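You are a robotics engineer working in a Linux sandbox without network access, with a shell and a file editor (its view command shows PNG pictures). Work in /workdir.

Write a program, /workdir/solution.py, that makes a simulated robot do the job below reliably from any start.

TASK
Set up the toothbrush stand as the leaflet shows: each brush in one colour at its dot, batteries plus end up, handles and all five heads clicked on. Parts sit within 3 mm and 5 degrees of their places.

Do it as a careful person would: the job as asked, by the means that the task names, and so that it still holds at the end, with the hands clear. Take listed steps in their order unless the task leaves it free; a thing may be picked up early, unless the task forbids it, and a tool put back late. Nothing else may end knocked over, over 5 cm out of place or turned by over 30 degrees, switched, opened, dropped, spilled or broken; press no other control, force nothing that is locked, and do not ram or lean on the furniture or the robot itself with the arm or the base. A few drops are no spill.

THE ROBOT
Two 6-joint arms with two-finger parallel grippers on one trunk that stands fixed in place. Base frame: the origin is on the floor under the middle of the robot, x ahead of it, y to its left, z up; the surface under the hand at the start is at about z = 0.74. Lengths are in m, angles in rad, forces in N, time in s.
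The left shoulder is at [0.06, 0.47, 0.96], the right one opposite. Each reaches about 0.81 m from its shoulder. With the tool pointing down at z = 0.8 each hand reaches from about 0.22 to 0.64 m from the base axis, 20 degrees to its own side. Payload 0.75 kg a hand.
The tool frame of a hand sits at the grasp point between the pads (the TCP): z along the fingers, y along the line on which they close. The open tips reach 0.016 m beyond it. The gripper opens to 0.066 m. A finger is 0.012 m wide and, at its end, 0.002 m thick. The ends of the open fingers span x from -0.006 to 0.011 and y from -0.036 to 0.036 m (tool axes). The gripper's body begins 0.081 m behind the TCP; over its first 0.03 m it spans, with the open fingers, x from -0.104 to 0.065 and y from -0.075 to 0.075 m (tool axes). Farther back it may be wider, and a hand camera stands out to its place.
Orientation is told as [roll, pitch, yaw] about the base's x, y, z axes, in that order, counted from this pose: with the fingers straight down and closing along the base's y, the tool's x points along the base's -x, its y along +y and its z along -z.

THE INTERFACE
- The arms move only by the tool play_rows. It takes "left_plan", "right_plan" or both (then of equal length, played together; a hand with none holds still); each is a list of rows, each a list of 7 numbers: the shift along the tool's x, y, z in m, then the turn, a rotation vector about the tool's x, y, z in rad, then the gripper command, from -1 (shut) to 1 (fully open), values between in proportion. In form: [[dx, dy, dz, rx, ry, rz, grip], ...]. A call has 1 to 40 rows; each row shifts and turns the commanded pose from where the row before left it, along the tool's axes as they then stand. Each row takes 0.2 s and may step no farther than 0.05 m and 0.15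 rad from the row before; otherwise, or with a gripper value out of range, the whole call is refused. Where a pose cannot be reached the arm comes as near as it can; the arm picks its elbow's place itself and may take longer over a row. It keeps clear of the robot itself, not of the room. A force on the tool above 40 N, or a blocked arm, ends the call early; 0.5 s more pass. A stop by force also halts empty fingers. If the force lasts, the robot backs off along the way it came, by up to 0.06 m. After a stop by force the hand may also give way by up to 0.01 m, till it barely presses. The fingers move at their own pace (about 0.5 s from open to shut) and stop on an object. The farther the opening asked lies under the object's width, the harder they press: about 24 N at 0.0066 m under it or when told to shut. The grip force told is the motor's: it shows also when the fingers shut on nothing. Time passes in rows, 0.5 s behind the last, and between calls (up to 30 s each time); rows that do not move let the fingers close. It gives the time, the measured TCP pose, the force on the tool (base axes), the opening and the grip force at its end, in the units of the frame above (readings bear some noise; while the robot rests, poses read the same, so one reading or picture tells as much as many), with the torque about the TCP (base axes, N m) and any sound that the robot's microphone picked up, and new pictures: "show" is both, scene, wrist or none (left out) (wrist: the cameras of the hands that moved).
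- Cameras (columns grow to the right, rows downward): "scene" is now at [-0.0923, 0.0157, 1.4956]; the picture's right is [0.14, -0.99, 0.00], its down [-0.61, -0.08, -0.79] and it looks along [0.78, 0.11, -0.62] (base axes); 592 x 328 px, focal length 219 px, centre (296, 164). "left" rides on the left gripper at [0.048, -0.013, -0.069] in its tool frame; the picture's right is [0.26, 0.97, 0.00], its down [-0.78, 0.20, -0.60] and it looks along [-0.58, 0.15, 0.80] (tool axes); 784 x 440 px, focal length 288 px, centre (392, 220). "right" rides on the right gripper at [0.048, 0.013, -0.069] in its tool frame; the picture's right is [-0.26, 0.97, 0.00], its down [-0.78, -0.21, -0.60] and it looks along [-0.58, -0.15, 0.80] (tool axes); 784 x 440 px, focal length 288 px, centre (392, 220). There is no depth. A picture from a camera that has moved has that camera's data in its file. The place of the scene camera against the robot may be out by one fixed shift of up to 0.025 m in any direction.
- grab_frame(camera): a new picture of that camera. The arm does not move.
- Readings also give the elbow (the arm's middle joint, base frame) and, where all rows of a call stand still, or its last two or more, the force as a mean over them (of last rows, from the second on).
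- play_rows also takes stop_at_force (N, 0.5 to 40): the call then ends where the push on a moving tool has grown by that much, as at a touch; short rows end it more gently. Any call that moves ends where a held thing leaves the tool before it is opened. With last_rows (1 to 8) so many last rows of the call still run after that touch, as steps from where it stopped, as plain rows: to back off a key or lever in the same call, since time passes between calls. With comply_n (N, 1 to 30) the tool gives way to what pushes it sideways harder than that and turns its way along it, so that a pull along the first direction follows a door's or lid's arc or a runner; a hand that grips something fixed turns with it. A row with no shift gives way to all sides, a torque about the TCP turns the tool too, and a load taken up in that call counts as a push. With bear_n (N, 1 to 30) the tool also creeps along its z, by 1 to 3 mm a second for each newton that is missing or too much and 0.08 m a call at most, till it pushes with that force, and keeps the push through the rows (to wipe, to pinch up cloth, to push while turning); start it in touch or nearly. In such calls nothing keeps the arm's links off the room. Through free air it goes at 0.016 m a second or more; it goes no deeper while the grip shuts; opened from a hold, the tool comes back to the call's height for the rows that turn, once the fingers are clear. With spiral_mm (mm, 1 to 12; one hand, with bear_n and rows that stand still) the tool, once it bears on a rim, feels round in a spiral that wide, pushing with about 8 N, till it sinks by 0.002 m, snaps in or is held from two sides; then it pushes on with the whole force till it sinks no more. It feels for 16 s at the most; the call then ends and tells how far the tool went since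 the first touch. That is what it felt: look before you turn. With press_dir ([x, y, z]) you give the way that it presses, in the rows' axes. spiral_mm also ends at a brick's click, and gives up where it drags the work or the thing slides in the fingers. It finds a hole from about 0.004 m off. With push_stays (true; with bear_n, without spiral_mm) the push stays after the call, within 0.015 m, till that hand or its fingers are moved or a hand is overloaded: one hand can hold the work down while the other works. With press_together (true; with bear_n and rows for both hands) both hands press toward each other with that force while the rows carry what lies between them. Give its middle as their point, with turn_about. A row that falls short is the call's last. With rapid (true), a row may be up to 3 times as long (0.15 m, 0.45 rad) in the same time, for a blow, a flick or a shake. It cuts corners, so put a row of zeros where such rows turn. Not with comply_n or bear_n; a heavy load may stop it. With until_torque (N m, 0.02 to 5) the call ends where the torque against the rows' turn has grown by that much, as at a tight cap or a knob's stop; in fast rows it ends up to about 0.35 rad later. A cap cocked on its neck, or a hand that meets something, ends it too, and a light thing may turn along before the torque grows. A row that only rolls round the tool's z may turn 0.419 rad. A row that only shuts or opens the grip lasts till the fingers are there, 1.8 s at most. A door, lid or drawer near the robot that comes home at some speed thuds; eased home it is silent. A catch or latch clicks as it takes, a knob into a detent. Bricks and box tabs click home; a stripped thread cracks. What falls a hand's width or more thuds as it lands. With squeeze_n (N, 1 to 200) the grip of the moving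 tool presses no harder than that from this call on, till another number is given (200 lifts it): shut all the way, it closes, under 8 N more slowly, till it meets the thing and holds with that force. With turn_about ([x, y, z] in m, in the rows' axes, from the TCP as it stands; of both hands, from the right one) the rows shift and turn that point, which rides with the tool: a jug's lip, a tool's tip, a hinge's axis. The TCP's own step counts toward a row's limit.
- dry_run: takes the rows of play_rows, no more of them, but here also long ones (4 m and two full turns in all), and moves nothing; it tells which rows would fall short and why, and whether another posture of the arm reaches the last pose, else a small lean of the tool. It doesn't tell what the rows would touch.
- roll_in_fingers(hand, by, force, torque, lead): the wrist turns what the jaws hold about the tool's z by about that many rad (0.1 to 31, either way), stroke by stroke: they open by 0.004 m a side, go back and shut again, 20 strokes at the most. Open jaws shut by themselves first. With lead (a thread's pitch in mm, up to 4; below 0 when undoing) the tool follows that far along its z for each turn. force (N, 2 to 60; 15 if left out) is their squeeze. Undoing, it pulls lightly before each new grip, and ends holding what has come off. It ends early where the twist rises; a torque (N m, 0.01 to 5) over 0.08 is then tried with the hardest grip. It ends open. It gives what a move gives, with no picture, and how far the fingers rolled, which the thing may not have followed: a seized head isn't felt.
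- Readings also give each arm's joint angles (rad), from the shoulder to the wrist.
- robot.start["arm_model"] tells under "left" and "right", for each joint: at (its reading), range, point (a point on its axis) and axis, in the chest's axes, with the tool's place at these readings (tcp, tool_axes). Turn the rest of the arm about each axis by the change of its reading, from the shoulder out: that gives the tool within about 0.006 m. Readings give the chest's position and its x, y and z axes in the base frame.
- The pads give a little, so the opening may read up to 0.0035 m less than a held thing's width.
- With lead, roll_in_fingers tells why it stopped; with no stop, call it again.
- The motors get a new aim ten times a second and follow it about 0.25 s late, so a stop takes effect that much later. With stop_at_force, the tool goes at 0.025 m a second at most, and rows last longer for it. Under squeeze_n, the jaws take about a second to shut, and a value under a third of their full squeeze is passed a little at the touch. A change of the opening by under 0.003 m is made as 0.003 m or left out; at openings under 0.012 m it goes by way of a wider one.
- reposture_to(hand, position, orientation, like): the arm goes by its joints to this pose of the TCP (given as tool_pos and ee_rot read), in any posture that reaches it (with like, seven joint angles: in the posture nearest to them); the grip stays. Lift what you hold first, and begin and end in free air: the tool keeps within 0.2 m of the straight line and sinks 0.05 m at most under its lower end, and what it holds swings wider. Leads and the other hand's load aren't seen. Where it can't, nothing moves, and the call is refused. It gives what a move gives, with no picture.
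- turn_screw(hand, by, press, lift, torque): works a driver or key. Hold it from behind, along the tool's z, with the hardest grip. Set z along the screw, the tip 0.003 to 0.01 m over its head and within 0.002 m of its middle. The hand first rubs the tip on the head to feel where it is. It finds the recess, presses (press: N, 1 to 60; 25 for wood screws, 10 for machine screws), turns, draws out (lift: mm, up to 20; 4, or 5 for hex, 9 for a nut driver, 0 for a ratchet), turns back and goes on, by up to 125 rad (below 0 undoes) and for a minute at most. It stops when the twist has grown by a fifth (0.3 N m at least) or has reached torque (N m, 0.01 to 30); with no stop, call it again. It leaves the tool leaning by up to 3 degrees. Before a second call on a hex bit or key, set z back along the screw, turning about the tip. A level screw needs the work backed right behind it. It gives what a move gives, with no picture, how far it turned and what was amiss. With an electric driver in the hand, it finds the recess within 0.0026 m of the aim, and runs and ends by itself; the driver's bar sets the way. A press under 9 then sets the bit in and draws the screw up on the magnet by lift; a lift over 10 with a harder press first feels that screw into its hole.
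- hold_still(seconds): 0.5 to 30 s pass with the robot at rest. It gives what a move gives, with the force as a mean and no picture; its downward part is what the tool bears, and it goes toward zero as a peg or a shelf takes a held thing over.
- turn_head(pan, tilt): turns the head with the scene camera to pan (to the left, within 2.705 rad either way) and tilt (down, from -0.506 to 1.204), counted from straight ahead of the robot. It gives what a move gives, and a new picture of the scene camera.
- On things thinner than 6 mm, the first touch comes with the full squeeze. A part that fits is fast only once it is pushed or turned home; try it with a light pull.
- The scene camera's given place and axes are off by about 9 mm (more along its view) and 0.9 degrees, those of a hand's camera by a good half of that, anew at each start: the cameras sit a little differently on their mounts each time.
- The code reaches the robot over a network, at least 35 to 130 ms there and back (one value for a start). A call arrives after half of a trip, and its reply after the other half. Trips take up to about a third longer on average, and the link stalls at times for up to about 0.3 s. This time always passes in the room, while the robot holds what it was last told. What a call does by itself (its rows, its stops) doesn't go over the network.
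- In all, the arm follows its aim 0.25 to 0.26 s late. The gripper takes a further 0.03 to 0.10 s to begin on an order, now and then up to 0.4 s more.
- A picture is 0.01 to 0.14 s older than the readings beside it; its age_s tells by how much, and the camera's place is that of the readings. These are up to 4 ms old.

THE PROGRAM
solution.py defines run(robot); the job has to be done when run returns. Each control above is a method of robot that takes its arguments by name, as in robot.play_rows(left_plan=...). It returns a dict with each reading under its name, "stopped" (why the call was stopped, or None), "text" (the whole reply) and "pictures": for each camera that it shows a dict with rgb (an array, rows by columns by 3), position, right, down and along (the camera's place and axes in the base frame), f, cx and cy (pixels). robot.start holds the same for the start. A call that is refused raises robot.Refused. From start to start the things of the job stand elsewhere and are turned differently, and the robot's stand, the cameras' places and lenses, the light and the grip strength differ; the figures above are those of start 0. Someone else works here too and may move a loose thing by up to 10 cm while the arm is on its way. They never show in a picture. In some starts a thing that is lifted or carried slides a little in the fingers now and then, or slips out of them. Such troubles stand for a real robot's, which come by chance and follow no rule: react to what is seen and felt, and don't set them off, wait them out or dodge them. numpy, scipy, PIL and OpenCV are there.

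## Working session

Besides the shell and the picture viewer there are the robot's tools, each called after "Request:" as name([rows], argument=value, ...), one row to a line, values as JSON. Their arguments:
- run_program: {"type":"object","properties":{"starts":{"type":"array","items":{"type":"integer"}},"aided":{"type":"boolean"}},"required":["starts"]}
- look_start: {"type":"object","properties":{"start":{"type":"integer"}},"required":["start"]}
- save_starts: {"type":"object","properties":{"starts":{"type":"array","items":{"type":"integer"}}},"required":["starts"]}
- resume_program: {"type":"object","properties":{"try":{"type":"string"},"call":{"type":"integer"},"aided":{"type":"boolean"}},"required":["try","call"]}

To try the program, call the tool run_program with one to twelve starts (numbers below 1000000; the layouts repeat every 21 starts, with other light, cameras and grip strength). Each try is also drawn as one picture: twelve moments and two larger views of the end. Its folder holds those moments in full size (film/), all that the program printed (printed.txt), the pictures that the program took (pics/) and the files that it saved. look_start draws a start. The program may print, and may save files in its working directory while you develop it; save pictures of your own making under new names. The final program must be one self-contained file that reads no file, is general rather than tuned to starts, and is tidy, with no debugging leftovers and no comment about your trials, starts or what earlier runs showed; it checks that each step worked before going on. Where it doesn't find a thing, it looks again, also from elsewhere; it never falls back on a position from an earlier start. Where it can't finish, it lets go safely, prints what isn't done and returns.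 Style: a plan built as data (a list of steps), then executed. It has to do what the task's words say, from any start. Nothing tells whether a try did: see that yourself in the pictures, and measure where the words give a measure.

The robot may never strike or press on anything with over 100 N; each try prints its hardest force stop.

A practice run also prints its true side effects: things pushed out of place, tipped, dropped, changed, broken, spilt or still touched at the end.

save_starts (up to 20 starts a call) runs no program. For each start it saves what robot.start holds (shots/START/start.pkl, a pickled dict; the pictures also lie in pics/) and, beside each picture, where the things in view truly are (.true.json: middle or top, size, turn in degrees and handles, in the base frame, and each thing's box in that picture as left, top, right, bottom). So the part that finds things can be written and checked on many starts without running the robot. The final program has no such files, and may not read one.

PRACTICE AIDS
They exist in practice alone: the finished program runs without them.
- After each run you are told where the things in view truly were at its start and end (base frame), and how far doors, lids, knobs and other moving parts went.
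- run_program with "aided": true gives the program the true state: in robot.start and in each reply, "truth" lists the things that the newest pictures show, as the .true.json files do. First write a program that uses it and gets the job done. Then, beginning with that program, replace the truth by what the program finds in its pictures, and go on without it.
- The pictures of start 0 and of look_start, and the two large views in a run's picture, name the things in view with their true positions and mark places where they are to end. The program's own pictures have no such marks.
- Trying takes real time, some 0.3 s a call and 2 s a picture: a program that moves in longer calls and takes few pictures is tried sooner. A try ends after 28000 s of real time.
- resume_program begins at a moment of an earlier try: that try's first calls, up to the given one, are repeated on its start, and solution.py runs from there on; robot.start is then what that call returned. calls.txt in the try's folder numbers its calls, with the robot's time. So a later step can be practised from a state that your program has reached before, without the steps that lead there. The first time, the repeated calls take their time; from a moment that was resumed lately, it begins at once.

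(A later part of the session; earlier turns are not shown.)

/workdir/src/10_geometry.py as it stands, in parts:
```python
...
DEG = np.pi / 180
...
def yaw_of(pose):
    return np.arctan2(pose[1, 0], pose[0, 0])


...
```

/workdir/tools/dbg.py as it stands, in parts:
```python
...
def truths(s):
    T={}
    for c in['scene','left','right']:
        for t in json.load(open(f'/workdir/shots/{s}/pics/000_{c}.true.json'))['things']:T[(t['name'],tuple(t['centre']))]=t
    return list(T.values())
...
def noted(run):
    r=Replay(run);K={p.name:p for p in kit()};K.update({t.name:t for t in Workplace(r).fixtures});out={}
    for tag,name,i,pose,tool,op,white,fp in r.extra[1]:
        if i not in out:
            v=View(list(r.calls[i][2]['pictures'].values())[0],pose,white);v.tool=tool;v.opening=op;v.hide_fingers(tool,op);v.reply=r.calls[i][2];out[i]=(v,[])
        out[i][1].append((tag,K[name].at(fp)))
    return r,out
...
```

```bash
cd /workdir; cat src/65_eyes.py; cat tools/x_log.py tools/x5.py build.py
```

```text
# ---------------------------------------------------------- finding things

ROUND = ("case", "battery", "ring", "cup")
SLIM = ("battery", "handle", "head")
RESTING = doubt((6, 6, 2), (0.4, 0.4, 12))
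# Height of the patch of colour by which a part is first noticed.
PATCH_HEIGHT = {"battery": 35 * MM, "handle": 12 * MM, "tube": 68 * MM, "head": 30 * MM}
AROUND = np.array([X, Y, -X, -Y]) * 7 * MM


def patch_of(part):
    return Z * PATCH_HEIGHT.get(part.kind, part.shape.middle[2])


def resting_poses(part, fallen):
    """Poses about the origin in which a part can rest: upright, or else fallen over."""
    if not fallen:
        yaws = [0] if part.kind in ROUND else range(0, 360 if part.kind != "hood" else 180, 30)
        return [level(0, 0, 0, yaw * DEG) for yaw in yaws]
    rolls = {"hood": (0, 90), "head": (90, 180, 270), "handle": (0, 90, 180, 270)}
    poses, skin = [], part.shape.skin - part.shape.middle
    for roll in rolls.get(part.kind, (0,)):
        leans = [turn(X * pitch * DEG) @ turn(Z * roll * DEG) for pitch in range(80, 101)]
        lean = max(leans, key=lambda rotation: (skin @ rotation[2]).min())
        poses += [frame(rotation=turn(Z * yaw * DEG) @ lean) for yaw in range(0, 360, 20)]
    poses.append(frame(rotation=turn(X * np.pi)))
    return [shifted(pose, -Z * (part.shape.skin @ pose[2, :3]).min()) for pose in poses]


class Eyes:
    """Keeps the workplace's map true to the pictures."""

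    def __init__(self, place):
        self.place = place
        self.calibration = Calibration(place.hands)

    def first_glance(self):
        """Places stand and leaflet roughly, from the head's camera."""
        place = self.place
        picture = place.robot.turn_head(pan=0.0, tilt=0.8)["pictures"]["scene"]
        axes = np.array([picture["right"], picture["down"], picture["along"]]).T
        view = View(picture, frame(picture["position"], Rotation.from_matrix(axes).as_matrix()),
                    np.ones(3) * WHITE)
        self.find_leaflet([view])
        ground = Ground((0.1, 0.9), (-0.55, 0.6), 0.008)
        white = ground.evidence([view], "white", TABLE + 0.02)
        _, x, y, yaw = ground.best_place([(white, slab_pattern(STAND, 0.035))],
                                         np.arange(0, 180, 4) * DEG, 0.24)
        place.stand.pose = level(x, y, TABLE, yaw)

    def find_leaflet(self, views):
        def foot_line(points):
            across, back = np.abs(points[..., 0]), points[..., 1]
            return ((across < 0.21) * (np.abs(back - 0.07) < 0.07) * 1.0
                    - (across < 0.21) * (np.abs(back + 0.02) < 0.02) * 2.0
                    - (np.abs(across - 0.27) < 0.04) * (np.abs(back) < 0.03))

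        ground = Ground((0.45, 1.15), (-0.7, 0.8), 0.008)
        _, x, y, yaw = ground.best_place([(ground.evidence(views, "white", TABLE), foot_line)],
                                         np.arange(-135, -44, 3) * DEG, 0.32)
        self.place.leaflet.pose = level(x, y, TABLE, yaw)

    def spot_stand(self, view, shift, swing, flips=(0,)):
        """Fits the stand in a view, within about a shift and a swing of where it was."""
        stand, top = self.place.stand, TABLE + STAND_TOP * MM
        ground = Ground(*(stand.pose[:2, 3:] + np.array([-1, 1]) * (shift + 0.22)), 0.004)
        layers = [(ground.evidence([view], "white", top), slab_pattern(STAND))] * 3
        layers += [(np.maximum(ground.evidence([view], colour, top), 0),
                    spot_pattern(SOCKET_X[colour] * MM, -29 * MM, 6 * MM)) for colour in COLOURS]
        yaws = yaw_of(stand.pose) + np.arange(-swing, swing + DEG, 3 * DEG)
        fits = []
        for flip in flips:
            _, x, y, yaw = ground.best_place(layers, yaws + flip, 0.22)
            fits += [fit(stand.at(level(x, y, TABLE, yaw)), [view], doubt(20, 4), reach,
                         self.place.things(stand)) for reach in (12, 24)]
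        fits = [found for found in fits if found.match > 0.6 and found.agreeing(COLOURS) > 0.6]
        return max(fits, key=lambda found: found.match, default=None)

    @staticmethod
    def balance(view, pose):
        """Takes the stand's top for the camera's white."""
        points = carry(pose, np.array([(x, y, STAND_TOP) for x in range(-180, 181, 3)
                                       for y in range(-39, 40, 3)]) * MM)
        rgb = sample(view.raw, view.pixels(points[view.shows(points)])).astype(float)
        lit = rgb[(rgb.max(1) < CLIPPED) & (rgb.min(1) > 0.45 * np.median(rgb))]
        if len(lit) > 60:
            tint = np.median(lit / lit.mean(1, keepdims=True), axis=0)
            brightness = np.percentile((rgb / tint).max(1), 70)
            view.hand.white += 0.5 * (tint * brightness - view.hand.white)

    def calibrate(self):
        """Looks at the stand from many postures of both arms; gives the views."""
        place, calibration, views = self.place, self.calibration, []
        for hand in place.hands:
            tools = place.viewpoints(hand, place.stand.middle, (0.23, 0.28, 0.33))
            tools = list(calibration.telling(hand, tools, place.stand.middle, 10))
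            while tools:
                nearest = np.abs(hand.arm.joints(np.array(tools)) - hand.joints).max(1).argmin()
                views.append(place.look_from(hand, tools.pop(nearest)))
                found = self.spot_stand(views[-1], 0.05, 12 * DEG, (0, np.pi))
                if found:
                    if not calibration.places:
                        calibration.new_place(found.pose)
                    calibration.add(views[-1], found)
                    self.balance(views[-1], found.pose)
                    place.stand.pose = calibration.place
            calibration.note_fingers(hand, [view for view in views if view.hand is hand])
        if len(calibration.sightings) < 6:
            raise Trouble("the stand was not found")
        for reach in (14, 7, 4):
            calibration.solve()
            place.stand.pose, calibration.sightings = calibration.place, []
            views = [view.hand.view(view.picture, view.reading, view.opening) for view in views]
            for view in views:
                found = fit(place.stand, [view], doubt(reach / 2, reach / 12), reach)
                if found.match > 0.6:
                    calibration.note(view, found)
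        calibration.solve()
        place.stand.pose = calibration.place
        return [view.hand.view(view.picture, view.reading, view.opening) for view in views]

    def views_of(self, thing, views, count=3):
        """The views that show a thing best."""
        others = self.place.things(thing)
        near = [view for view in views if view.shows(thing.middle[None])[0]]

        def cost(view):
            end_on = angle_between(view.eye - thing.middle, thing.pose[:3, 2]) < 20 * DEG
            return length(view.eye - thing.middle) * (1 + (end_on and thing.kind in SLIM))

        return sorted(sorted(near, key=cost)[:2 * count], key=lambda view: cost(view)
                      / (0.05 + Outline(view, thing, others).share))[:count]

    def confirm(self, thing, views, prior=RESTING):
        """Fits a thing to its best views; gives how well they bear it out, and its pose."""
        near, things = self.views_of(thing, views), self.place.things()
        if not near:
            return 0, thing.pose
        pose = fit(thing, near, prior, 8, things).pose
        fits = [fit(thing.at(pose), [view], doubt(2.5, 1), 5, things) for view in near]
        merits = [found.merit(thing) for found in fits]
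        counts = np.array([found.count for found in fits])
        return merits @ counts / (counts.sum() + 10), pose

    def table(self, cell, around=None, radius=0.17):
        """A map of what the hands can reach, or of the part of it around a point."""
        ground = Ground((0.18, 0.85), (-0.72, 0.8), cell)
        ground.open = np.min([length(ground.xy - hand.arm.shoulder[:2])
                              for hand in self.place.hands], axis=0) < 0.82
        if around is not None:
            ground.open &= length(ground.xy - around[:2]) < radius
        if self.place.leaflet.pose is not None:
            across, back, _ = localise(self.place.leaflet.pose, ground.at(TABLE)).transpose(2, 0, 1)
            ground.open &= (back < 0.01) | (np.abs(across) > 0.2)
        return ground

    def chart_table(self, views):
        """Notes the rectangle of the table's top."""
        ground = Ground((0.1, 0.7), (-0.9, 0.95), 0.01)
        top = ground.evidence(views, "table", TABLE) > 0.3
        top = cv2.morphologyEx(top.astype(np.uint8), cv2.MORPH_OPEN, disc(2))
        _, labels, stats, _ = cv2.connectedComponentsWithStats(
            cv2.morphologyEx(top, cv2.MORPH_CLOSE, disc(3)))
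        top = labels == 1 + stats[1:, 4].argmax()
        self.table_top = cv2.convexHull(ground.xy[top].astype(np.float32))

    def on_table(self, ground):
        return np.array([[cv2.pointPolygonTest(self.table_top, point, True) > 0.05
                          for point in row] for row in ground.xy.tolist()])

    def refind_stand(self):
        """Finds the stand after it was slid, with both cameras."""
        place, calibration, fresh = self.place, self.calibration, True
        for hand in sorted(place.hands, key=lambda hand: hand.parked):
            tools = place.viewpoints(hand, place.stand.middle, (0.22, 0.27))
            for tool in calibration.telling(hand, tools, place.stand.middle, 2):
                view = place.look_from(hand, tool)
                found = self.spot_stand(view, 0.05, (30 if fresh else 6) * DEG)
                if found:
                    if fresh:
                        calibration.new_place(found.pose)
                    calibration.add(view, found)
                    place.put(place.stand, calibration.place)
                    fresh = False
        if fresh:
            raise Trouble("the stand was not found")

    def search(self, thing, where):
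        """Looks for a thing that is not where it was: nearby first, then everywhere."""
        if thing is self.place.stand:
            return self.refind_stand()
        thing.carrier = thing.seat = None
        self.place.put(thing, None)
        if not (self.survey([], [thing], where) or self.survey([], [thing])):
            raise Trouble(f"the {thing.name} was not found")

    def find_board(self, board, seats, views, around):
        """Finds a board by its wood and its filled seats, and the coloured parts in those."""
        place, ground = self.place, self.table(0.004, around, 0.26)
        wood = ground.evidence(views, "wood", TABLE + board.shape.height) * ground.open
        for other in place.things(board):
            wood[other.distance(ground.at(TABLE + 0.01)) < 0] = -1
        parts = [part for part in place.parts if part.carrier is board]
        fresh = [part for part in parts if part.seat is None]

        def spots(points):
            away = np.min([length(points[..., :2] - seat[:2, 3]) for seat in seats], axis=0)
            return (away < 0.028) * 0.25 - (away < 0.012) * 1.25

        layers = [(wood, slab_pattern(board.shape))] * 2 + [(wood, spots)] * bool(fresh)
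        score, x, y, yaw = ground.best_place(layers, np.arange(0, 360, 3) * DEG, 0.15)
        if score < 0.3:
            return

        def sign(part, pose):
            return evidence(views, part.colour, carry(pose, patch_of(part) + AROUND)).sum()

        def signs(pose):
            return sum(max(sign(part, pose @ seat) for seat in
                           (seats if part in fresh else [part.seat])) for part in parts)

        pose = max((level(x, y, TABLE, yaw + quarter * np.pi / 2) for quarter in
                    range(0, 4, 1 if board is place.handle_board else 2)), key=signs)
        place.put(board, self.confirm(board.at(pose), views, doubt((3, 3, 1), (0.2, 0.2, 2)))[1])
        for part in fresh:
            seat = max(seats, key=lambda seat: sign(part, board.pose @ seat))
            part.merit = self.confirm(part.at(board.pose @ seat), views,
                                      doubt((4, 4, 1), (0.2, 0.2, 2)))[0]
            if part.merit > 0.25:
                part.seat, part.pose = seat, board.pose @ seat

    def floor(self, points):
        """Height of the table, or of a board or the stand, under points."""
        heights = np.full(points.shape[:-1], TABLE)
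        for thing in self.place.things():
            if thing.kind in ("board", "stand"):
                heights[thing.distance(points * [1, 1, 0] + Z * (TABLE + MM)) < 0] += thing.shape.height
        return heights

    def hunches(self, colour, height, views, around):
        """Unexplained points, at a height over the floor, that show a colour from all sides."""
        ground = self.table(0.004, around)
        points = ground.at(self.floor(ground.at(TABLE)) + height)
        signs = np.full(ground.open.shape, -1, np.float32)
        views = [copy.copy(view) for view in views]
        for view in views:
            known = np.zeros_like(view.free)
            for thing in self.place.things():
                if thing.colour == colour and thing.kind != "stand":
                    view.hull(carry(thing.pose, thing.shape.skin), known)
            view.free = view.free & (1 - cv2.dilate(known, disc(4)))
        signs[ground.open] = evidence(views, colour, points[ground.open])
        likely = signs > -0.6
        for thing in self.place.things():
            signs[likely] -= 2 * (thing.distance(points[likely]) < 0.005)
        signs = cv2.GaussianBlur(np.maximum(signs, -1), (0, 0), 1)
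        for _ in range(4):
            peak = np.unravel_index(signs.argmax(), signs.shape)
            if signs[peak] < -0.5:
                return
            away = length(points - points[peak])
            weights = np.maximum(signs - signs[peak] + 0.3, 0) * (away < 0.04)
            yield np.tensordot(weights, points, 2) / weights.sum()
            signs[away < 0.025] = -1

    def find_part(self, part, views, around=None):
        """Looks for a part, upright or fallen, wherever its colour shows."""
        best, things = (0.33 if part.kind == "battery" else 0.42, None), self.place.things()
        for fallen in (False, True):
            poses = resting_poses(part, fallen)
            prior = doubt((8, 8, 2), (3, 3, 15)) if fallen else RESTING
            for point in self.hunches(part.colour, carry(poses[0], patch_of(part))[2], views, around):
                guesses = [part.at(shifted(pose, (point - carry(pose, patch_of(part))) * [1, 1, 0]
                                           + Z * self.floor(point))) for pose in poses]
                near = self.views_of(guesses[0], views, 2)
                fits = [fit(guess, near, prior, 8, things) for guess in guesses if near]
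                for rough in sorted(fits, key=lambda found: -found.match)[:3]:
                    merit, pose = self.confirm(part.at(rough.pose), views, prior)
                    merit -= 0.12 * (1 - pose[2, 2])
                    if merit > best[0] and all(thing.distance(part.at(pose).middle) > 0
                                               for thing in things):
                        best = (merit, pose)
                if best[0] > 0.62:
                    break
            if best[0] > 0.62:
                break
        part.merit, part.pose = best
        if part.pose is not None:
            part.carrier = None
        if part.kind == "tube" and part.pose is not None:
            self.read_tube(part, views)

    def read_tube(self, tube, views):
        """Turns the tube's pose so that its print lies on the front."""
        print_area = np.array([(x, -9, z) for x in range(-6, 7) for z in range(52, 72)]) * MM
        sides = []
        for pose in (tube.pose, tube.pose @ level(0, 0, 0, np.pi)):
            points, inks = carry(pose, print_area), []
            for view in views:
                if (angle_between(view.eye - tube.middle, -pose[:3, 1]) < 65 * DEG
                        and length(view.eye - tube.middle) < 0.45 and view.shows(points).all()
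                        and not hidden(points[::37], view.eye, self.place.things(tube)).any()):
                    rgb = sample(view.rgb, view.pixels(points))
                    inks.append(np.std(rgb[:, 1] / (rgb[:, 0] + 0.02)))
            sides.append((np.median(inks) if inks else 0.045, pose))
        tube.inks = [side[0] for side in sides]
        tube.pose = max(sides, key=lambda side: side[0])[1]

    def interpret(self, views, wanted, around, last_round):
        """Finds what it can of the wanted things."""
        place = self.place
        for board, seats in ((place.handle_board, HANDLE_HOLES), (place.peg_board, RING_POSTS)):
            if any(thing.pose is None and board in (thing, thing.carrier) for thing in wanted):
                self.find_board(board, seats, views, around)
        for part in wanted:
            if part.pose is None and part in place.parts and (last_round or not part.carrier):
                self.find_part(part, views, around)

    def survey(self, views, wanted, around=None):
        """Looks over the table, more closely each round, till the wanted things are found."""
        place, views = self.place, list(views)
        grid = Ground((0.27, 0.82), (-0.66, 0.76), 0.03).xy.reshape(-1, 2)
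        cells = np.c_[grid, np.full(len(grid), TABLE + 0.03)]
        cells = cells[np.min([length(grid - hand.arm.shoulder[:2]) for hand in place.hands], 0) < 0.8]
        if around is not None:
            cells = cells[length(cells[:, :2] - around[:2]) < 0.16]
        spots = cells[np.all(np.round(cells[:, :2] / 0.03) % (4 if around is None else 2) == 0, 1)]

        def seen(view, limit):
            return (view.shows(cells) & (length(cells - view.eye) < limit)
                    & ~hidden(cells, view.eye, place.things()))

        for limit, times in ((0.42, 1), (0.36, 2), (0.30, 3)):
            options = []
            for hand in place.hands:
                probe = copy.copy(hand.open_view)
                for spot in spots:
                    for tool in place.viewpoints(hand, spot, [limit - 0.1], swings=(-50, 0, 50)):
                        probe.pose = tool @ hand.mount
                        options.append((hand, tool, seen(probe, limit)))
            count = sum(seen(view, limit).astype(int) for view in views) + np.zeros(len(cells))
            chosen = []
            while options:
                gains = [(shown & (count < times)).sum() for _, _, shown in options]
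                if max(gains) < 4:
                    break
                chosen.append(options.pop(int(np.argmax(gains))))
                count += chosen[-1][2]
            for hand, tool, _ in sorted(chosen, key=lambda o: (o[0].parked, o[0].side, o[1][1, 3])):
                views.append(place.look_from(hand, tool))
            if around is None:
                self.find_leaflet(views)
                self.chart_table(views)
            self.interpret(views[::-1], wanted, around, times == 3)
            if all(thing.pose is not None for thing in wanted):
                return True
        return False

import pickle as _pk, time as _tm
class Recorder:
    def __init__(s,robot):
        s._r=robot;s.start=robot.start;s.Refused=robot.Refused;s.calls=[];REC.append(s);s.shot=None
    def __getattr__(s,name):
        def call(**k):
            r=getattr(s._r,name)(**k);s.calls.append((name,k,r));s.shot=len(s.calls)-1;return r
        return call
    def save(s,extra=None): _pk.dump((s.start,s.calls,(extra,NOTES)),open('log.pkl','wb'))

NOTES=[]
def NOTE(tag,thing,view,found,step):
    print(f'  [{REC[0].shot}]{tag} {thing.name} m{found.match:.2f}/{found.merit(thing):.2f} n{found.count}',(step[:3]*1e3).round(1),(step[3:]/DEG).round(1))
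    NOTES.append((tag,thing.name,REC[0].shot,view.pose,view.tool,view.opening,view.hand.white.copy(),found.pose))
REC=[]
def told(r,name):
    return [(t['centre'],t['yaw'],t['tilt']) for t in r.get('truth') or [] if name(t['name'])]
def TRUTH(hand,part,stand):
    T=REC[0].calls[REC[0].shot][2].get('truth') or []
    st=[t for t in T if 'stand' in t['name']]
    if not st:return
    S=level(*st[0]['centre'][:2],TABLE,st[0]['yaw']*DEG);want=localise(stand.pose,part.middle)
    c=[t for t in T if part.kind in t['name'] and 'board' not in t['name'] and (part.kind!='battery' or t['name']=='battery')]
    if not c:return
    t=min(c,key=lambda t:length(localise(S,np.array(t['centre']))-want))
    print('TRUE',t['name'],((localise(S,np.array(t['centre']))-want)*1e3).round(1),'yaw',wrap(t['yaw']-st[0]['yaw'],360),'tilt',t['tilt'],'stand',st[0]['centre'][:2],st[0]['yaw'])
def run(robot):
    robot=Recorder(robot);np.set_printoptions(precision=2,suppress=True,linewidth=190);job=Job(robot)
    try:job.run()
    finally:robot.save([(t.name,t.pose) for t in job.place.things()])
import glob,sys
txt=''.join(open(f).read() for f in sorted(glob.glob('/workdir/src/[0-9]*.py')))
import re
txt=re.sub(r'\n{4,}','\n\n\n',txt).rstrip()+'\n'
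open('/workdir/tools/sol.py','w').write(txt)
for f in sys.argv[1:]: txt+='\n\n'+open(f).read()
open('/workdir/solution.py','w').write(txt)
print(txt.count('\n'),'lines')
```

```bash
cd /workdir; ls runs | tail -8; grep -nE "STEP|TRUE|TROUBLE|AGAIN|drag|found|pinch" runs/018_start11/printed.txt; awk '/STEP handle pink/,0' runs/018_start11/printed.txt | cut -c1-260 | head -70
```

```text
014_start2
014_start5
015_start2
016_start2
017_start11
017_start13
018_start11
018_start13
2:drag -0.3 [   0.4    -0.   -127.26] [] []
3:STEP case blue [('left', 0.5, 8, 26)] None 103
28:TRUE blue battery case [-0.6 -1.2 -0. ] yaw 14.0 tilt 0 stand [0.408, -0.005] -128.0
29:STEP case pink [('left', 1.1, 32, 26)] None 145
31:TROUBLE the pink case is not where it was
32:STEP case pink [('left', 3.7, 32, 26)] None 161
49:AGAIN
59:TRUE pink battery case [ 0.8 -0.3 -0. ] yaw -135.0 tilt 0 stand [0.408, -0.005] -128.0
60:STEP case green [('left', 0.6, 16, 26)] None 207
79:TRUE green battery case [ 0.6 -0.6 -0. ] yaw -104.0 tilt 0 stand [0.408, -0.005] -128.0
80:STEP battery blue [('left', 0.9, 16, 14)] None 240
102:TRUE battery [ 0.8 -1.4  0.5] yaw -7.0 tilt 0 stand [0.408, -0.005] -128.0
103:STEP battery pink [('left', 2.3, 40, 14)] None 276
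133:TRUE battery [ 0.8 -0.3  0.5] yaw -166.0 tilt 0 stand [0.408, -0.005] -128.0
134:STEP battery green [('left', 2.4, 32, 14)] None 316
154:AGAIN
168:AGAIN
180:TRUE battery [ 0.6 -0.6  0.5] yaw -173.0 tilt 0 stand [0.408, -0.005] -128.0
181:STEP handle blue [('left', 0.0, 16, 24)] None 390
210:TRUE blue brush handle [ 0.2 -0.6 -0. ] yaw 8.0 tilt 0 stand [0.408, -0.005] -128.0
211:STEP handle pink [('left', 0.0, 16, 24)] None 427
240:TRUE pink brush handle [ 0.  -0.9 -0. ] yaw 99.0 tilt 0 stand [0.408, -0.005] -128.0
241:STEP handle green [('left', 0.0, 16, 24)] None 464
269:   22:115.8(1) [116.  166.9]AGAIN
STEP handle pink [('left', 0.0, 16, 24)] None 427
  [429]board handle board m0.68/0.81 n363 [-0.9 -0.6  0.7] [-0.1  0.4 -0.3]
  [429]pre pink handle m0.58/0.59 n148 [ 0.8 -0.6  0.4] [-0.3 -0.   0. ]
  [435]pre pink handle m0.53/0.55 n194 [ 0.6 -1.  -0.8] [-0.3 -0.2  0. ]
 at [-0.79  0.94  1.19]
 grip [ 0.3 -0.7 -0.2 -4.4 -0.1  1.5] 23.7 31.0
 lift [1.1, 0.5, -3.6] [-0.22  0.67 -5.4 ]
  [439]held pink handle m0.69/0.71 n225 [-0.2  0.9 -0.4] [-0.4 -0.3  0.1]
  [442]held pink handle m0.75/0.79 n205 [ 0.1 -0.1 -0.1] [ 0.   0.1 -0. ]
  [442]stand stand m0.86/0.92 n149 [-0.2  0.2 -0.6] [-0.   0.1 -0. ]
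  [442]base pink case m0.75/0.75 n27 [-0.4 -0.4 -0. ] [-0. -0. -0.]
 miss [  2.19   1.94 -36.84] [ 0.1 -0.8 -0.1]
  [445]held pink handle m0.75/0.80 n203 [-0.  -0.  -0.1] [ 0.  -0.1  0. ]
  [445]stand stand m0.86/0.92 n154 [-0.2  0.2  0.3] [0.  0.1 0. ]
  [445]base pink case m0.84/0.84 n26 [-0.2 -0.4 -0. ] [ 0.1 -0.  -0. ]
 miss [  0.84   0.07 -25.35] [ 0.1  0.  -0.1]
   21:24.0(1) [ 0.6 -2.8]   16:16.1(1) [-1.6 -0.9]   12:11.9(2) [-1.2 -0.5]  [449]held pink handle m0.71/0.75 n204 [-0.   0.   0.4] [ 0.1  0.2 -0. ]
  [449]stand stand m0.86/0.92 n171 [ 0.1 -0.2 -0. ] [ 0.  -0.  -0.1]
  [449]base pink case m0.94/0.94 n18 [-0.2 -0.3  0. ] [ 0. -0. -0.]
 miss [  1.65   1.15 -11.53] [ 0.5 -0.6 -0.1]
   9:7.4(1) [1.5 1.5]   8:7.2(0) [0.8 0.9]   4:5.5(2) [0.3 0.6]   0:1.4(1) [0.8 0.1]   -4:-0.4(4) [ 1.1 -0.5]   -5:-0.4(6) [ 1.3 -0.7]
   push 8 -1.3 [-1.3, 1.3, 13.9] 
   push 14 -2.4 [-1.4, 1.0, 21.8] snap
  [460]held pink handle m0.70/0.76 n203 [ 0.9  0.  -0.2] [ 0.   1.1 -0. ]
  [460]stand stand m0.89/0.94 n172 [-0.2  0.2 -0. ] [0.  0.1 0.1]
  [460]base pink case m0.95/0.95 n21 [ 0.  -0.3  0. ] [ 0.2  0.  -0. ]
 miss [-1.57  0.58  1.39] [-0.6  0.1  1.3]
  [463]stand stand m0.92/0.95 n168 [-0.   0.3  0.1] [ 0.  -0.1  0. ]
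  [463]base pink handle m0.65/0.69 n167 [ 1.5 -0.5 -1.3] [-0.1 -0.3 -0. ]
TRUE pink brush handle [ 0.  -0.9 -0. ] yaw 99.0 tilt 0 stand [0.408, -0.005] -128.0
STEP handle green [('left', 0.0, 16, 24)] None 464
  [466]board handle board m0.74/0.86 n230 [ 0.2 -0.  -0.3] [-0.2  0.5 -0.1]
  [466]pre green handle m0.60/0.61 n147 [ 1.3 -0.7 -0.1] [-0.5 -0.3 -0. ]
  [472]pre green handle m0.55/0.56 n214 [ 0.3 -0.7  0.8] [-0.3 -0.1 -0. ]
 at [-1.09  1.25 -0.44]
 grip [ 0.8 -0.4 -0.2 -2.  -2.5  1.5] 23.4 31.1
 lift [0.4, -0.1, -2.8] [ 0.23  0.48 -6.73]
  [476]held green handle m0.67/0.72 n218 [ 0.2  1.  -0.1] [-0.1  0.1  0. ]
  [480]held green handle m0.68/0.73 n210 [ 0.5 -0.2  0.3] [ 0.3  1.1 -0.1]
  [480]stand stand m0.78/0.81 n238 [10.6 -6.1  5.8] [-0.8 -0.6 -0.1]
  [480]base green case m0.72/0.67 n7 [-0.1  0.2 -0. ] [-0.1 -0.  -0. ]
 miss [-128.98 -191.84 -156.6 ] [ -3.8  -3.9 -30.6]
  [485]held green handle m0.70/0.74 n210 [-0.4 -0.  -0.6] [-0.2 -0.9  0.1]
  [485]stand stand m0.89/0.94 n210 [-4.8  3.4 -3.3] [-0.4 -0.5  0.1]
  [485]base green case m0.75/0.65 n6 [ 0.6 -0.2 -0. ] [ 0.   0.1 -0. ]
 miss [-138.76 -186.52 -163.11] [ -2.3  -3.3 -30.8]
  [490]held green handle m0.71/0.75 n206 [ 0.3 -0.   0.6] [ 0.2  0.7 -0.1]
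  [490]stand stand m0.92/0.95 n218 [-4.6  2.6 -2.3] [-0.2 -0.5  0. ]
  [490]base green case m0.93/0.81 n6 [ 0.4 -0.  -0. ] [ 0.   0.1 -0. ]
 miss [-118.86 -167.72 -138.08] [ -3.9  -5.  -28. ]
  [495]held green handle m0.68/0.73 n208 [-0. -0. -0.] [-0.1 -0.3  0. ]
  [495]stand stand m0.87/0.90 n230 [-0.7 -0.2 -0.2] [-0.4 -0.7 -0.1]
  [495]base green case m0.82/0.82 n8 [ 0.7 -0.2 -0. ] [ 0.   0.2 -0. ]
 miss [ -95.8  -155.2  -115.86] [ -3.   -6.4 -26.1]
  [500]held green handle m0.69/0.73 n200 [-0.1  0.  -0.3] [-0.1 -0.2  0. ]
  [500]stand stand m0.79/0.71 n232 [ 0.3 -1.8 -0.8] [-0.8 -0.6  0.1]
  [500]base green case m0.89/0.89 n9 [ 0.7 -0.1 -0. ] [ 0.1  0.2 -0. ]
 miss [ -83.73 -144.16  -97.1 ] [ -3.7  -6.6 -23.5]
   22:115.8(1) [116.  166.9]AGAIN
Traceback (most recent call last):
  File "solution.py", line 2282, in run
    try:job.run()
        ~~~~~~~^^
  File "solution.py", line 2244, in run
    self.keep_at(self.do, step)
    ~~~~~~~~~~~~^^^^^^^^^^^^^^^
```

```bash
cd /workdir; cat tools/dbg.py tools/t12.py tools/t17.py tools/t11.py; ls runs/018_start11 | head -20; ls runs/018_start11/film
```

```text
from sol import *
import json,pickle,time,glob
np.set_printoptions(precision=2,suppress=True,linewidth=190)
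MOUNT0={'left':frame([0.0478,-0.0128,-0.0697],turn([-0.5436,-0.4187,1.2645])),'right':frame([0.0478,0.0128,-0.0697],turn([-0.4485,-0.5825,1.7595]))}
OFF={'left':np.array([13.93,7.22,1.53,-25.42,14.93,33.08])*1e-3,'right':np.array([30.83,-3.47,-2.36,-75.26,-20.06,29.41])*1e-3}
MO={'left':np.array([-2.41,-5.92,4.3,7.03,-4.31,1.94])*1e-3,'right':np.array([-0.03,-0.71,1.73,-1.4,-1.3,1.19])*1e-3}
SH={'left':np.array([2.08,-.99,2.4])*1e-3,'right':np.array([-.14,0,-4.87])*1e-3}
def told(d): return frame(d['position'],Rotation.from_matrix(np.array([d['right'],d['down'],d['along']]).T).as_matrix())
def load17(n,run='010_start17'):
    h=n.split('_')[1];d=json.load(open(f'/workdir/runs/{run}/pics/{n}.json'));d['rgb']=cv2.imread(f'/workdir/runs/{run}/pics/{n}.png')[...,::-1]
    a=Arm(h);T=shifted(a.tool(a.joints(told(d)@invert(MOUNT0[h]))+OFF[h]),SH[h]);v=View(d,T@nudged(MOUNT0[h],MO[h]),np.ones(3)*195);v.hide_fingers(T,.066);v.tool=T;return v
def draw(v,fits,sc=3,box=None,pad=20,flip=True,gain=190,size=None):
    im=np.clip(v.rgb[...,::-1]*gain*1.2,0,255).astype('u1');im[v.free==0]=im[v.free==0]//2+np.array([50,0,50],'u1')
    if not isinstance(fits,list):fits=[fits]
    O=[(f,o) for f in fits for o in f.outlines if o.view is v]
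    if box is None:
        u=np.vstack([v.pixels(carry(f.pose,o.points)) for f,o in O]+[np.zeros((0,2))])
        box=(0,0,im.shape[1],im.shape[0]) if not len(u) else (*np.maximum(u.min(0)-pad,0).astype(int),*np.minimum(u.max(0)+pad,im.shape[1::-1]).astype(int))
    x0,y0,x1,y1=box
    if size:sc=min(size[0]/(x1-x0),size[1]/(y1-y0))
    im=cv2.resize(im[y0:y1,x0:x1],None,fx=sc,fy=sc,interpolation=cv2.INTER_CUBIC)
    P=lambda u:tuple(np.round((u-[x0,y0]+.5)*sc-.5).astype(int))
    for f,o in O:
        u=v.pixels(carry(f.pose,o.points));e=o.misfit(f.pose)[0]
        for a,b,w,r in zip(u,o.found,o.weight,e):
            if w>.3:cv2.line(im,P(a),P(b),(0,255,255))
            cv2.circle(im,P(a),1,(0,255,0) if w>.3 and abs(r)<1.3 else (0,0,255),-1)
    return im[::-1,::-1].copy() if flip else im
def label(im,t,y=12):
    cv2.putText(im,t,(3,y),0,.42,(0,0,0),3);cv2.putText(im,t,(3,y),0,.42,(255,255,255),1);return im
def sheet(ims,out='a',W=1600):
    rows=[[]]
    for i in ims:
        if sum(j.shape[1] for j in rows[-1])+i.shape[1]>W and rows[-1]:rows.append([])
        rows[-1].append(i)
    R=[]
    for r in rows:
        H=max(i.shape[0] for i in r);R.append(np.hstack([cv2.copyMakeBorder(i,0,H-i.shape[0],0,0,0) for i in r]))
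    W=max(r.shape[1] for r in R);cv2.imwrite(f'/workdir/view/{out}.png',np.vstack([cv2.copyMakeBorder(r,0,0,0,W-r.shape[1],0) for r in R]))
class Replay:
    def __init__(s,run):
        s.start,s.calls,s.extra=pickle.load(open(glob.glob(f'/workdir/runs/{run}/log.pkl')[0],'rb'));s.shots=[];last=s.start;s.truth={}
        for i,(n,k,r) in enumerate(s.calls):
            if n=='grab_frame':s.shots.append((k['camera'],last,r,i))
            else:last=r
        for r in[s.start]+[c[2] for c in s.calls]:
            for t in r.get('truth') or []:s.truth[(t['name'],tuple(t['centre']))]=t
    def grab_frame(s,camera):return s.cur
    def turn_head(s,**k):return [c[2] for c in s.calls if c[0]=='turn_head'][0]
    def view(s,w,i):
        c,last,r,_=s.shots[i];h=w.hands[c=='right'];h.reply=last;s.cur=r;return h.look()
def recal(r,n=20):
    w=Workplace(r);e=Eyes(w);e.first_glance();it=iter(range(999));lf=w.look_from
    w.look_from=lambda h,t:r.view(w,next(it));e.calibration.telling=lambda h,tools,p,c:tools[:sum(s[0]==h.side for s in r.shots[:n])]
    V=e.calibrate();return w,e,V
def report(w,r,first=True):
    out=[];T=list(r.truth.values());st=[t for t in T if 'stand' in t['name']][0];off=w.stand.pose[:2,3]-st['centre'][:2]
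    for p in w.parts:
        if p.pose is None:out.append('MISSING '+p.name);continue
        c=[t for t in T if (p.kind in t['name'] and (p.colour not in COLOURS or p.colour in t['name']) and 'board' not in t['name'] and (p.kind!='battery' or t['name']=='battery'))]
        if not c:continue
        t=min(c,key=lambda t:length(p.middle-t['centre']));d=(p.middle-t['centre']-np.r_[off,0])*1e3;dy=0 if p.kind in ROUND else wrap(yaw_of(p.pose)/DEG-t['yaw'],180 if p.kind=='hood' else 360)
        if (length(d)>7 or abs(dy)>5 or p.upright!=(t['tilt']<10)) and not(p.kind=='head' and len(c)<5 and length(d)>30):out.append(f"{p.name} {d.round()} yaw{dy:.0f} up{p.upright}")
    return out
def cached(run,n=24):
    import os
    f=f'/tmp/cal_{run}.pkl';r=Replay(run)
    if not os.path.exists(f):
        w,e,V=recal(r,n);pickle.dump((e.calibration.errors,e.calibration.places,[h.white for h in w.hands],w.leaflet.pose),open(f,'wb'))
    er,pl,wh,lf=pickle.load(open(f,'rb'));w=Workplace(r);e=Eyes(w);e.calibration.errors=er;e.calibration.places=pl;w.stand.pose=e.calibration.place;w.leaflet.pose=lf
    for h,x,a in zip(w.hands,er,wh):h.offsets=x[:6].copy();h.mount=nudged(CAMERA_MOUNT[h.side],x[6:]);h.white=a
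    return r,w,e,[r.view(w,i) for i in range(len(r.shots))]
def hsb(rgb):
    red,green,blue=np.moveaxis(rgb,-1,0);total=red+green+blue+0.08
    warm,yellow=(red-(green+blue)/2)/total,0.866*(green-blue)/total
    return np.stack([(np.degrees(np.arctan2(yellow,warm))+80)%360-80,np.hypot(warm,yellow),rgb.max(-1)],-1)
def truething(w,t):
    n=t['name'];k=[p for p in w.parts if p.kind in n and (p.colour not in COLOURS or p.colour in n) and (p.kind!='battery' or n=='battery')]
    if not k or 'board' in n:return None
    p=k[0];R=level(0,0,0,t['yaw']*DEG);return p.at(shifted(R,np.array(t['centre'])-carry(R,p.shape.middle)))
class Stub:
    def __init__(s,n):s.start=pickle.load(open(f'/workdir/shots/{n}/start.pkl','rb'))
def truths(s):
    T={}
    for c in['scene','left','right']:
        for t in json.load(open(f'/workdir/shots/{s}/pics/000_{c}.true.json'))['things']:T[(t['name'],tuple(t['centre']))]=t
    return list(T.values())
def world(s):
    w=Workplace(Stub(s));T=truths(s);L=lambda t,z=TABLE:level(*t['centre'][:2],z,t['yaw']*DEG)
    w.stand.pose=L([t for t in T if 'stand' in t['name']][0]);w.leaflet.pose=level(.75,w.stand.pose[1,3]*.5,TABLE,-np.pi/2)
    for t in T:
        x=truething(w,t)
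        if x and x.kind!='head':
            p=[p for p in w.parts if p.name==x.name and p.pose is None][0];p.pose=x.pose
            if t['tilt']>45:
                q=resting_poses(p,True)[2];p.pose=shifted(q,np.r_[t['centre'][:2],TABLE]-carry(q,p.shape.middle)*[1,1,0])
    def mid(k):
        P=[p.pose for p in w.parts if p.kind==k and p.pose is not None];return np.mean([p[:3,3] for p in P],0),yaw_of(P[0]),len(P)
    c,y,n=mid('handle');w.handle_board.pose=level(*c[:2],TABLE,y)@level(0,-.058,0)
    c,y,n2=mid('ring');w.peg_board.pose=level(*c[:2],TABLE,y+np.pi)@level(0,.028,0)
    for h,peg in zip([p for p in w.parts if p.kind=='head'],HEAD_PEGS):h.pose=w.peg_board.pose@peg
    return w
def topview(w,S=290,txt=''):
    im=np.full((int(.75*S),int(1.35*S),3),255,'u1');px=lambda p:np.c_[(.75-p[:,1])*S,(.9-p[:,0])*S].astype(np.int32)
    for y in(.47,-.47):cv2.circle(im,tuple(px(np.array([[.06,y]]))[0].tolist()),int(.6*S),(200,200,200),1)
    C=dict(pink=(200,100,255),green=(0,160,0),blue=(255,0,0),yellow=(0,200,230),red=(0,0,255),clear=(255,200,100),wood=(150,210,230),white=(170,170,170))
    for t in w.things():
        cv2.fillConvexPoly(im,cv2.convexHull(px(carry(t.pose,t.shape.skin))),C[t.colour])
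        if t.kind=='stand':
            for k,x in SOCKET_X.items():cv2.circle(im,tuple(px(carry(t.pose,np.array([[x*MM,-.015,0]])))[0].tolist()),3,C.get(k,(0,0,0)),-1)
    cv2.rectangle(im,(0,0),im.shape[1::-1],(0,0,0),1);return label(im,txt)
def describe(m):
    z=m.grasp[:3,2];T=m.goal@m.grasp
    return f"{m.hand.side[0].upper()}{np.degrees(np.arccos(-z[2]))*(1 if m.grasp[2,0]<.01 else -1):.0f}@{np.degrees(np.arctan2(-T[0,1],T[1,1])):.0f}w{m.width*1e3:.0f}={m.cost:.1f}"
def noted(run):
    r=Replay(run);K={p.name:p for p in kit()};K.update({t.name:t for t in Workplace(r).fixtures});out={}
    for tag,name,i,pose,tool,op,white,fp in r.extra[1]:
        if i not in out:
            v=View(list(r.calls[i][2]['pictures'].values())[0],pose,white);v.tool=tool;v.opening=op;v.hide_fingers(tool,op);v.reply=r.calls[i][2];out[i]=(v,[])
        out[i][1].append((tag,K[name].at(fp)))
    return r,out
def refit(v,L,reach=3):return [fit(t,[v],doubt(1e-3,1e-3),reach,[u for _,u in L]) for _,t in L]
from dbg import *
import sys
r,N=noted(sys.argv[1]);box=(152,40,632,400) if '-z' not in sys.argv else (272,110,512,350)
sheet([label(draw(N[j][0],refit(*N[j]),box=box,size=(530,530)),str(j)) for j in [int(a) for a in sys.argv[2:] if a!='-z']])
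from dbg import *
import sys
r,N=noted(sys.argv[1]);kind=sys.argv[2];lo,hi=map(int,sys.argv[3:5])
for j in N:
    v,L=N[j]
    for a,t in L:
        if t.kind==kind and lo<=j<=hi and (a!='base' or len(L)==2):
            T=[x for x in v.reply.get('truth') or [] if kind in x['name'] and 'board' not in x['name']]
            if not T:continue
            x=min(T,key=lambda x:length(t.middle-x['centre']))
            f=fit(t,[v],doubt(1.5,(1,1,8),t.pose),6,[u for _,u in L],credit=.3)
            print(j,a,'true',x['yaw'],'tilt',x['tilt'],'est-true %.1f'%wrap(yaw_of(t.pose)/DEG-x['yaw'],360),'free-true %.1f'%wrap(yaw_of(f.pose)/DEG-x['yaw'],360),'m%.2f'%f.match,'tilt %.1f'%(np.arccos(t.pose[2,2])/DEG),(t.middle-x['centre'])*1e3)
from dbg import *
ims=[]
for s in range(20):
    w=world(s);ims.append(topview(w,txt=str(s)));out=[];t0=time.time()
    for p in w.things():
        if p in w.parts:
            g=Grasps(w,p);c=g.costs(p.pose,w.things(p))
            if c.min()>2:out.append(f'{p.name}:{c.min():.1f}')
    print(s,round(time.time()-t0,1),[p.name for p in w.parts if p.pose is None],out)
sheet(ims)
calls.txt
film
film.png
log.pkl
pics
printed.txt
solution.py
00_0s.png
01_22s.png
02_57s.png
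03_81s.png
04_118s.png
05_191s.png
06_239s.png
07_336s.png
08_420s.png
09_521s.png
10_714s.png
11_770s.png
```

```bash
cd /workdir/tools; cat > a_.py <<'E'
from dbg import *
for s in range(20):
    T=truths(s)
    print(s,[(t['name'][:4],t['yaw'],t['centre'][:2]) for t in T if 'handle' in t['name']], [t['yaw'] for t in T if 'head' in t['name']])
r,N=noted('018_start11')
for j in N:
    v,L=N[j]
    for a,t in L:
        if t.kind=='handle' and j<470:
            T=[x for x in v.reply.get('truth') or [] if 'handle' in x['name'] and t.colour in x['name']]
            print(j,a,t.name,round(yaw_of(t.pose)/DEG,1),[(x['yaw'],x['tilt']) for x in T])
E
python a_.py; python t12.py 018_start11 392 398 402 429 435 439
```

```text
0 [('blue', -85.0, [0.664, 0.204]), ('pink', -85.0, [0.654, 0.315]), ('gree', -85.0, [0.659, 0.26])] []
1 [('blue', -90.0, [0.591, 0.205]), ('pink', -90.0, [0.592, 0.317]), ('gree', -90.0, [0.592, 0.261])] []
2 [('blue', -89.0, [0.557, 0.473]), ('pink', -89.0, [0.556, 0.585]), ('gree', -89.0, [0.556, 0.529])] [-87.0]
3 [('blue', -94.0, [0.5, 0.207]), ('pink', -94.0, [0.508, 0.319]), ('gree', -94.0, [0.504, 0.263])] []
4 [('blue', -55.0, [0.494, 0.541]), ('pink', -55.0, [0.429, 0.632]), ('gree', -55.0, [0.462, 0.586])] []
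5 [('blue', -75.0, [0.5, 0.286]), ('pink', -75.0, [0.471, 0.394]), ('gree', -75.0, [0.485, 0.34])] []
6 [('blue', -98.0, [0.63, 0.313]), ('pink', -98.0, [0.645, 0.424]), ('gree', -98.0, [0.638, 0.368])] []
7 [('blue', -76.0, [0.56, 0.338]), ('pink', -76.0, [0.533, 0.446]), ('gree', -76.0, [0.546, 0.392])] [-65.0, -65.0]
8 [('blue', -75.0, [0.6, 0.318]), ('pink', -75.0, [0.57, 0.426]), ('gree', -75.0, [0.585, 0.372])] []
9 [('blue', -88.0, [0.587, 0.472]), ('pink', -88.0, [0.583, 0.584]), ('gree', -88.0, [0.585, 0.528])] []
10 [('blue', -91.0, [0.593, 0.236]), ('pink', -91.0, [0.594, 0.348]), ('gree', -91.0, [0.594, 0.292])] []
11 [('blue', -73.0, [0.633, 0.282]), ('pink', -73.0, [0.601, 0.39]), ('gree', -73.0, [0.617, 0.336])] []
12 [('blue', -85.0, [0.598, 0.324]), ('pink', -85.0, [0.588, 0.436]), ('gree', -85.0, [0.593, 0.38])] []
13 [('blue', -92.0, [0.589, 0.393]), ('pink', -92.0, [0.592, 0.505]), ('gree', -92.0, [0.591, 0.449])] []
14 [('blue', -88.0, [0.599, 0.288]), ('pink', -88.0, [0.595, 0.4]), ('gree', -88.0, [0.597, 0.344])] []
15 [('blue', -94.0, [0.633, 0.415]), ('pink', -94.0, [0.642, 0.526]), ('gree', -94.0, [0.637, 0.471])] []
16 [('blue', -98.0, [0.524, 0.301]), ('pink', -98.0, [0.541, 0.412]), ('gree', -98.0, [0.533, 0.356])] []
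17 [('blue', -94.0, [0.561, 0.397]), ('pink', -94.0, [0.569, 0.509]), ('gree', -94.0, [0.565, 0.453])] []
18 [('blue', -70.0, [0.547, 0.254]), ('pink', -70.0, [0.509, 0.359]), ('gree', -70.0, [0.528, 0.306])] []
19 [('blue', -90.0, [0.594, 0.364]), ('pink', -90.0, [0.593, 0.476]), ('gree', -90.0, [0.594, 0.42])] []
392 pre blue handle -72.8 [(-69.0, 0)]
397 pre blue handle -72.8 [(-69.0, 0)]
401 held blue handle -72.1 [(-67.0, 2)]
405 held blue handle -127.3 [(-122.0, 0)]
409 held blue handle -127.2 [(-122.0, 1)]
413 held blue handle -127.2 [(-122.0, 1)]
423 held blue handle -125.2 [(-120.0, 0)]
426 base blue handle -127.4 [(-120.0, 0)]
429 pre pink handle -73.1 [(-74.0, 0)]
435 pre pink handle -73.1 [(-74.0, 0)]
439 held pink handle -72.2 [(-73.0, 0)]
442 held pink handle -27.2 [(-28.0, 1)]
445 held pink handle -27.2 [(-28.0, 0)]
449 held pink handle -27.3 [(-28.0, 1)]
460 held pink handle -28.6 [(-29.0, 1)]
463 base pink handle -27.3 [(-29.0, 0)]
466 pre green handle -73.3 [(-74.0, 0)]Traceback (most recent call last):
  File "/workdir/tools/t12.py", line 4, in <module>
    sheet([label(draw(N[j][0],refit(*N[j]),box=box,size=(530,530)),str(j)) for j in [int(a) for a in sys.argv[2:] if a!='-z']])
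                      ~^^^
KeyError: 398
```

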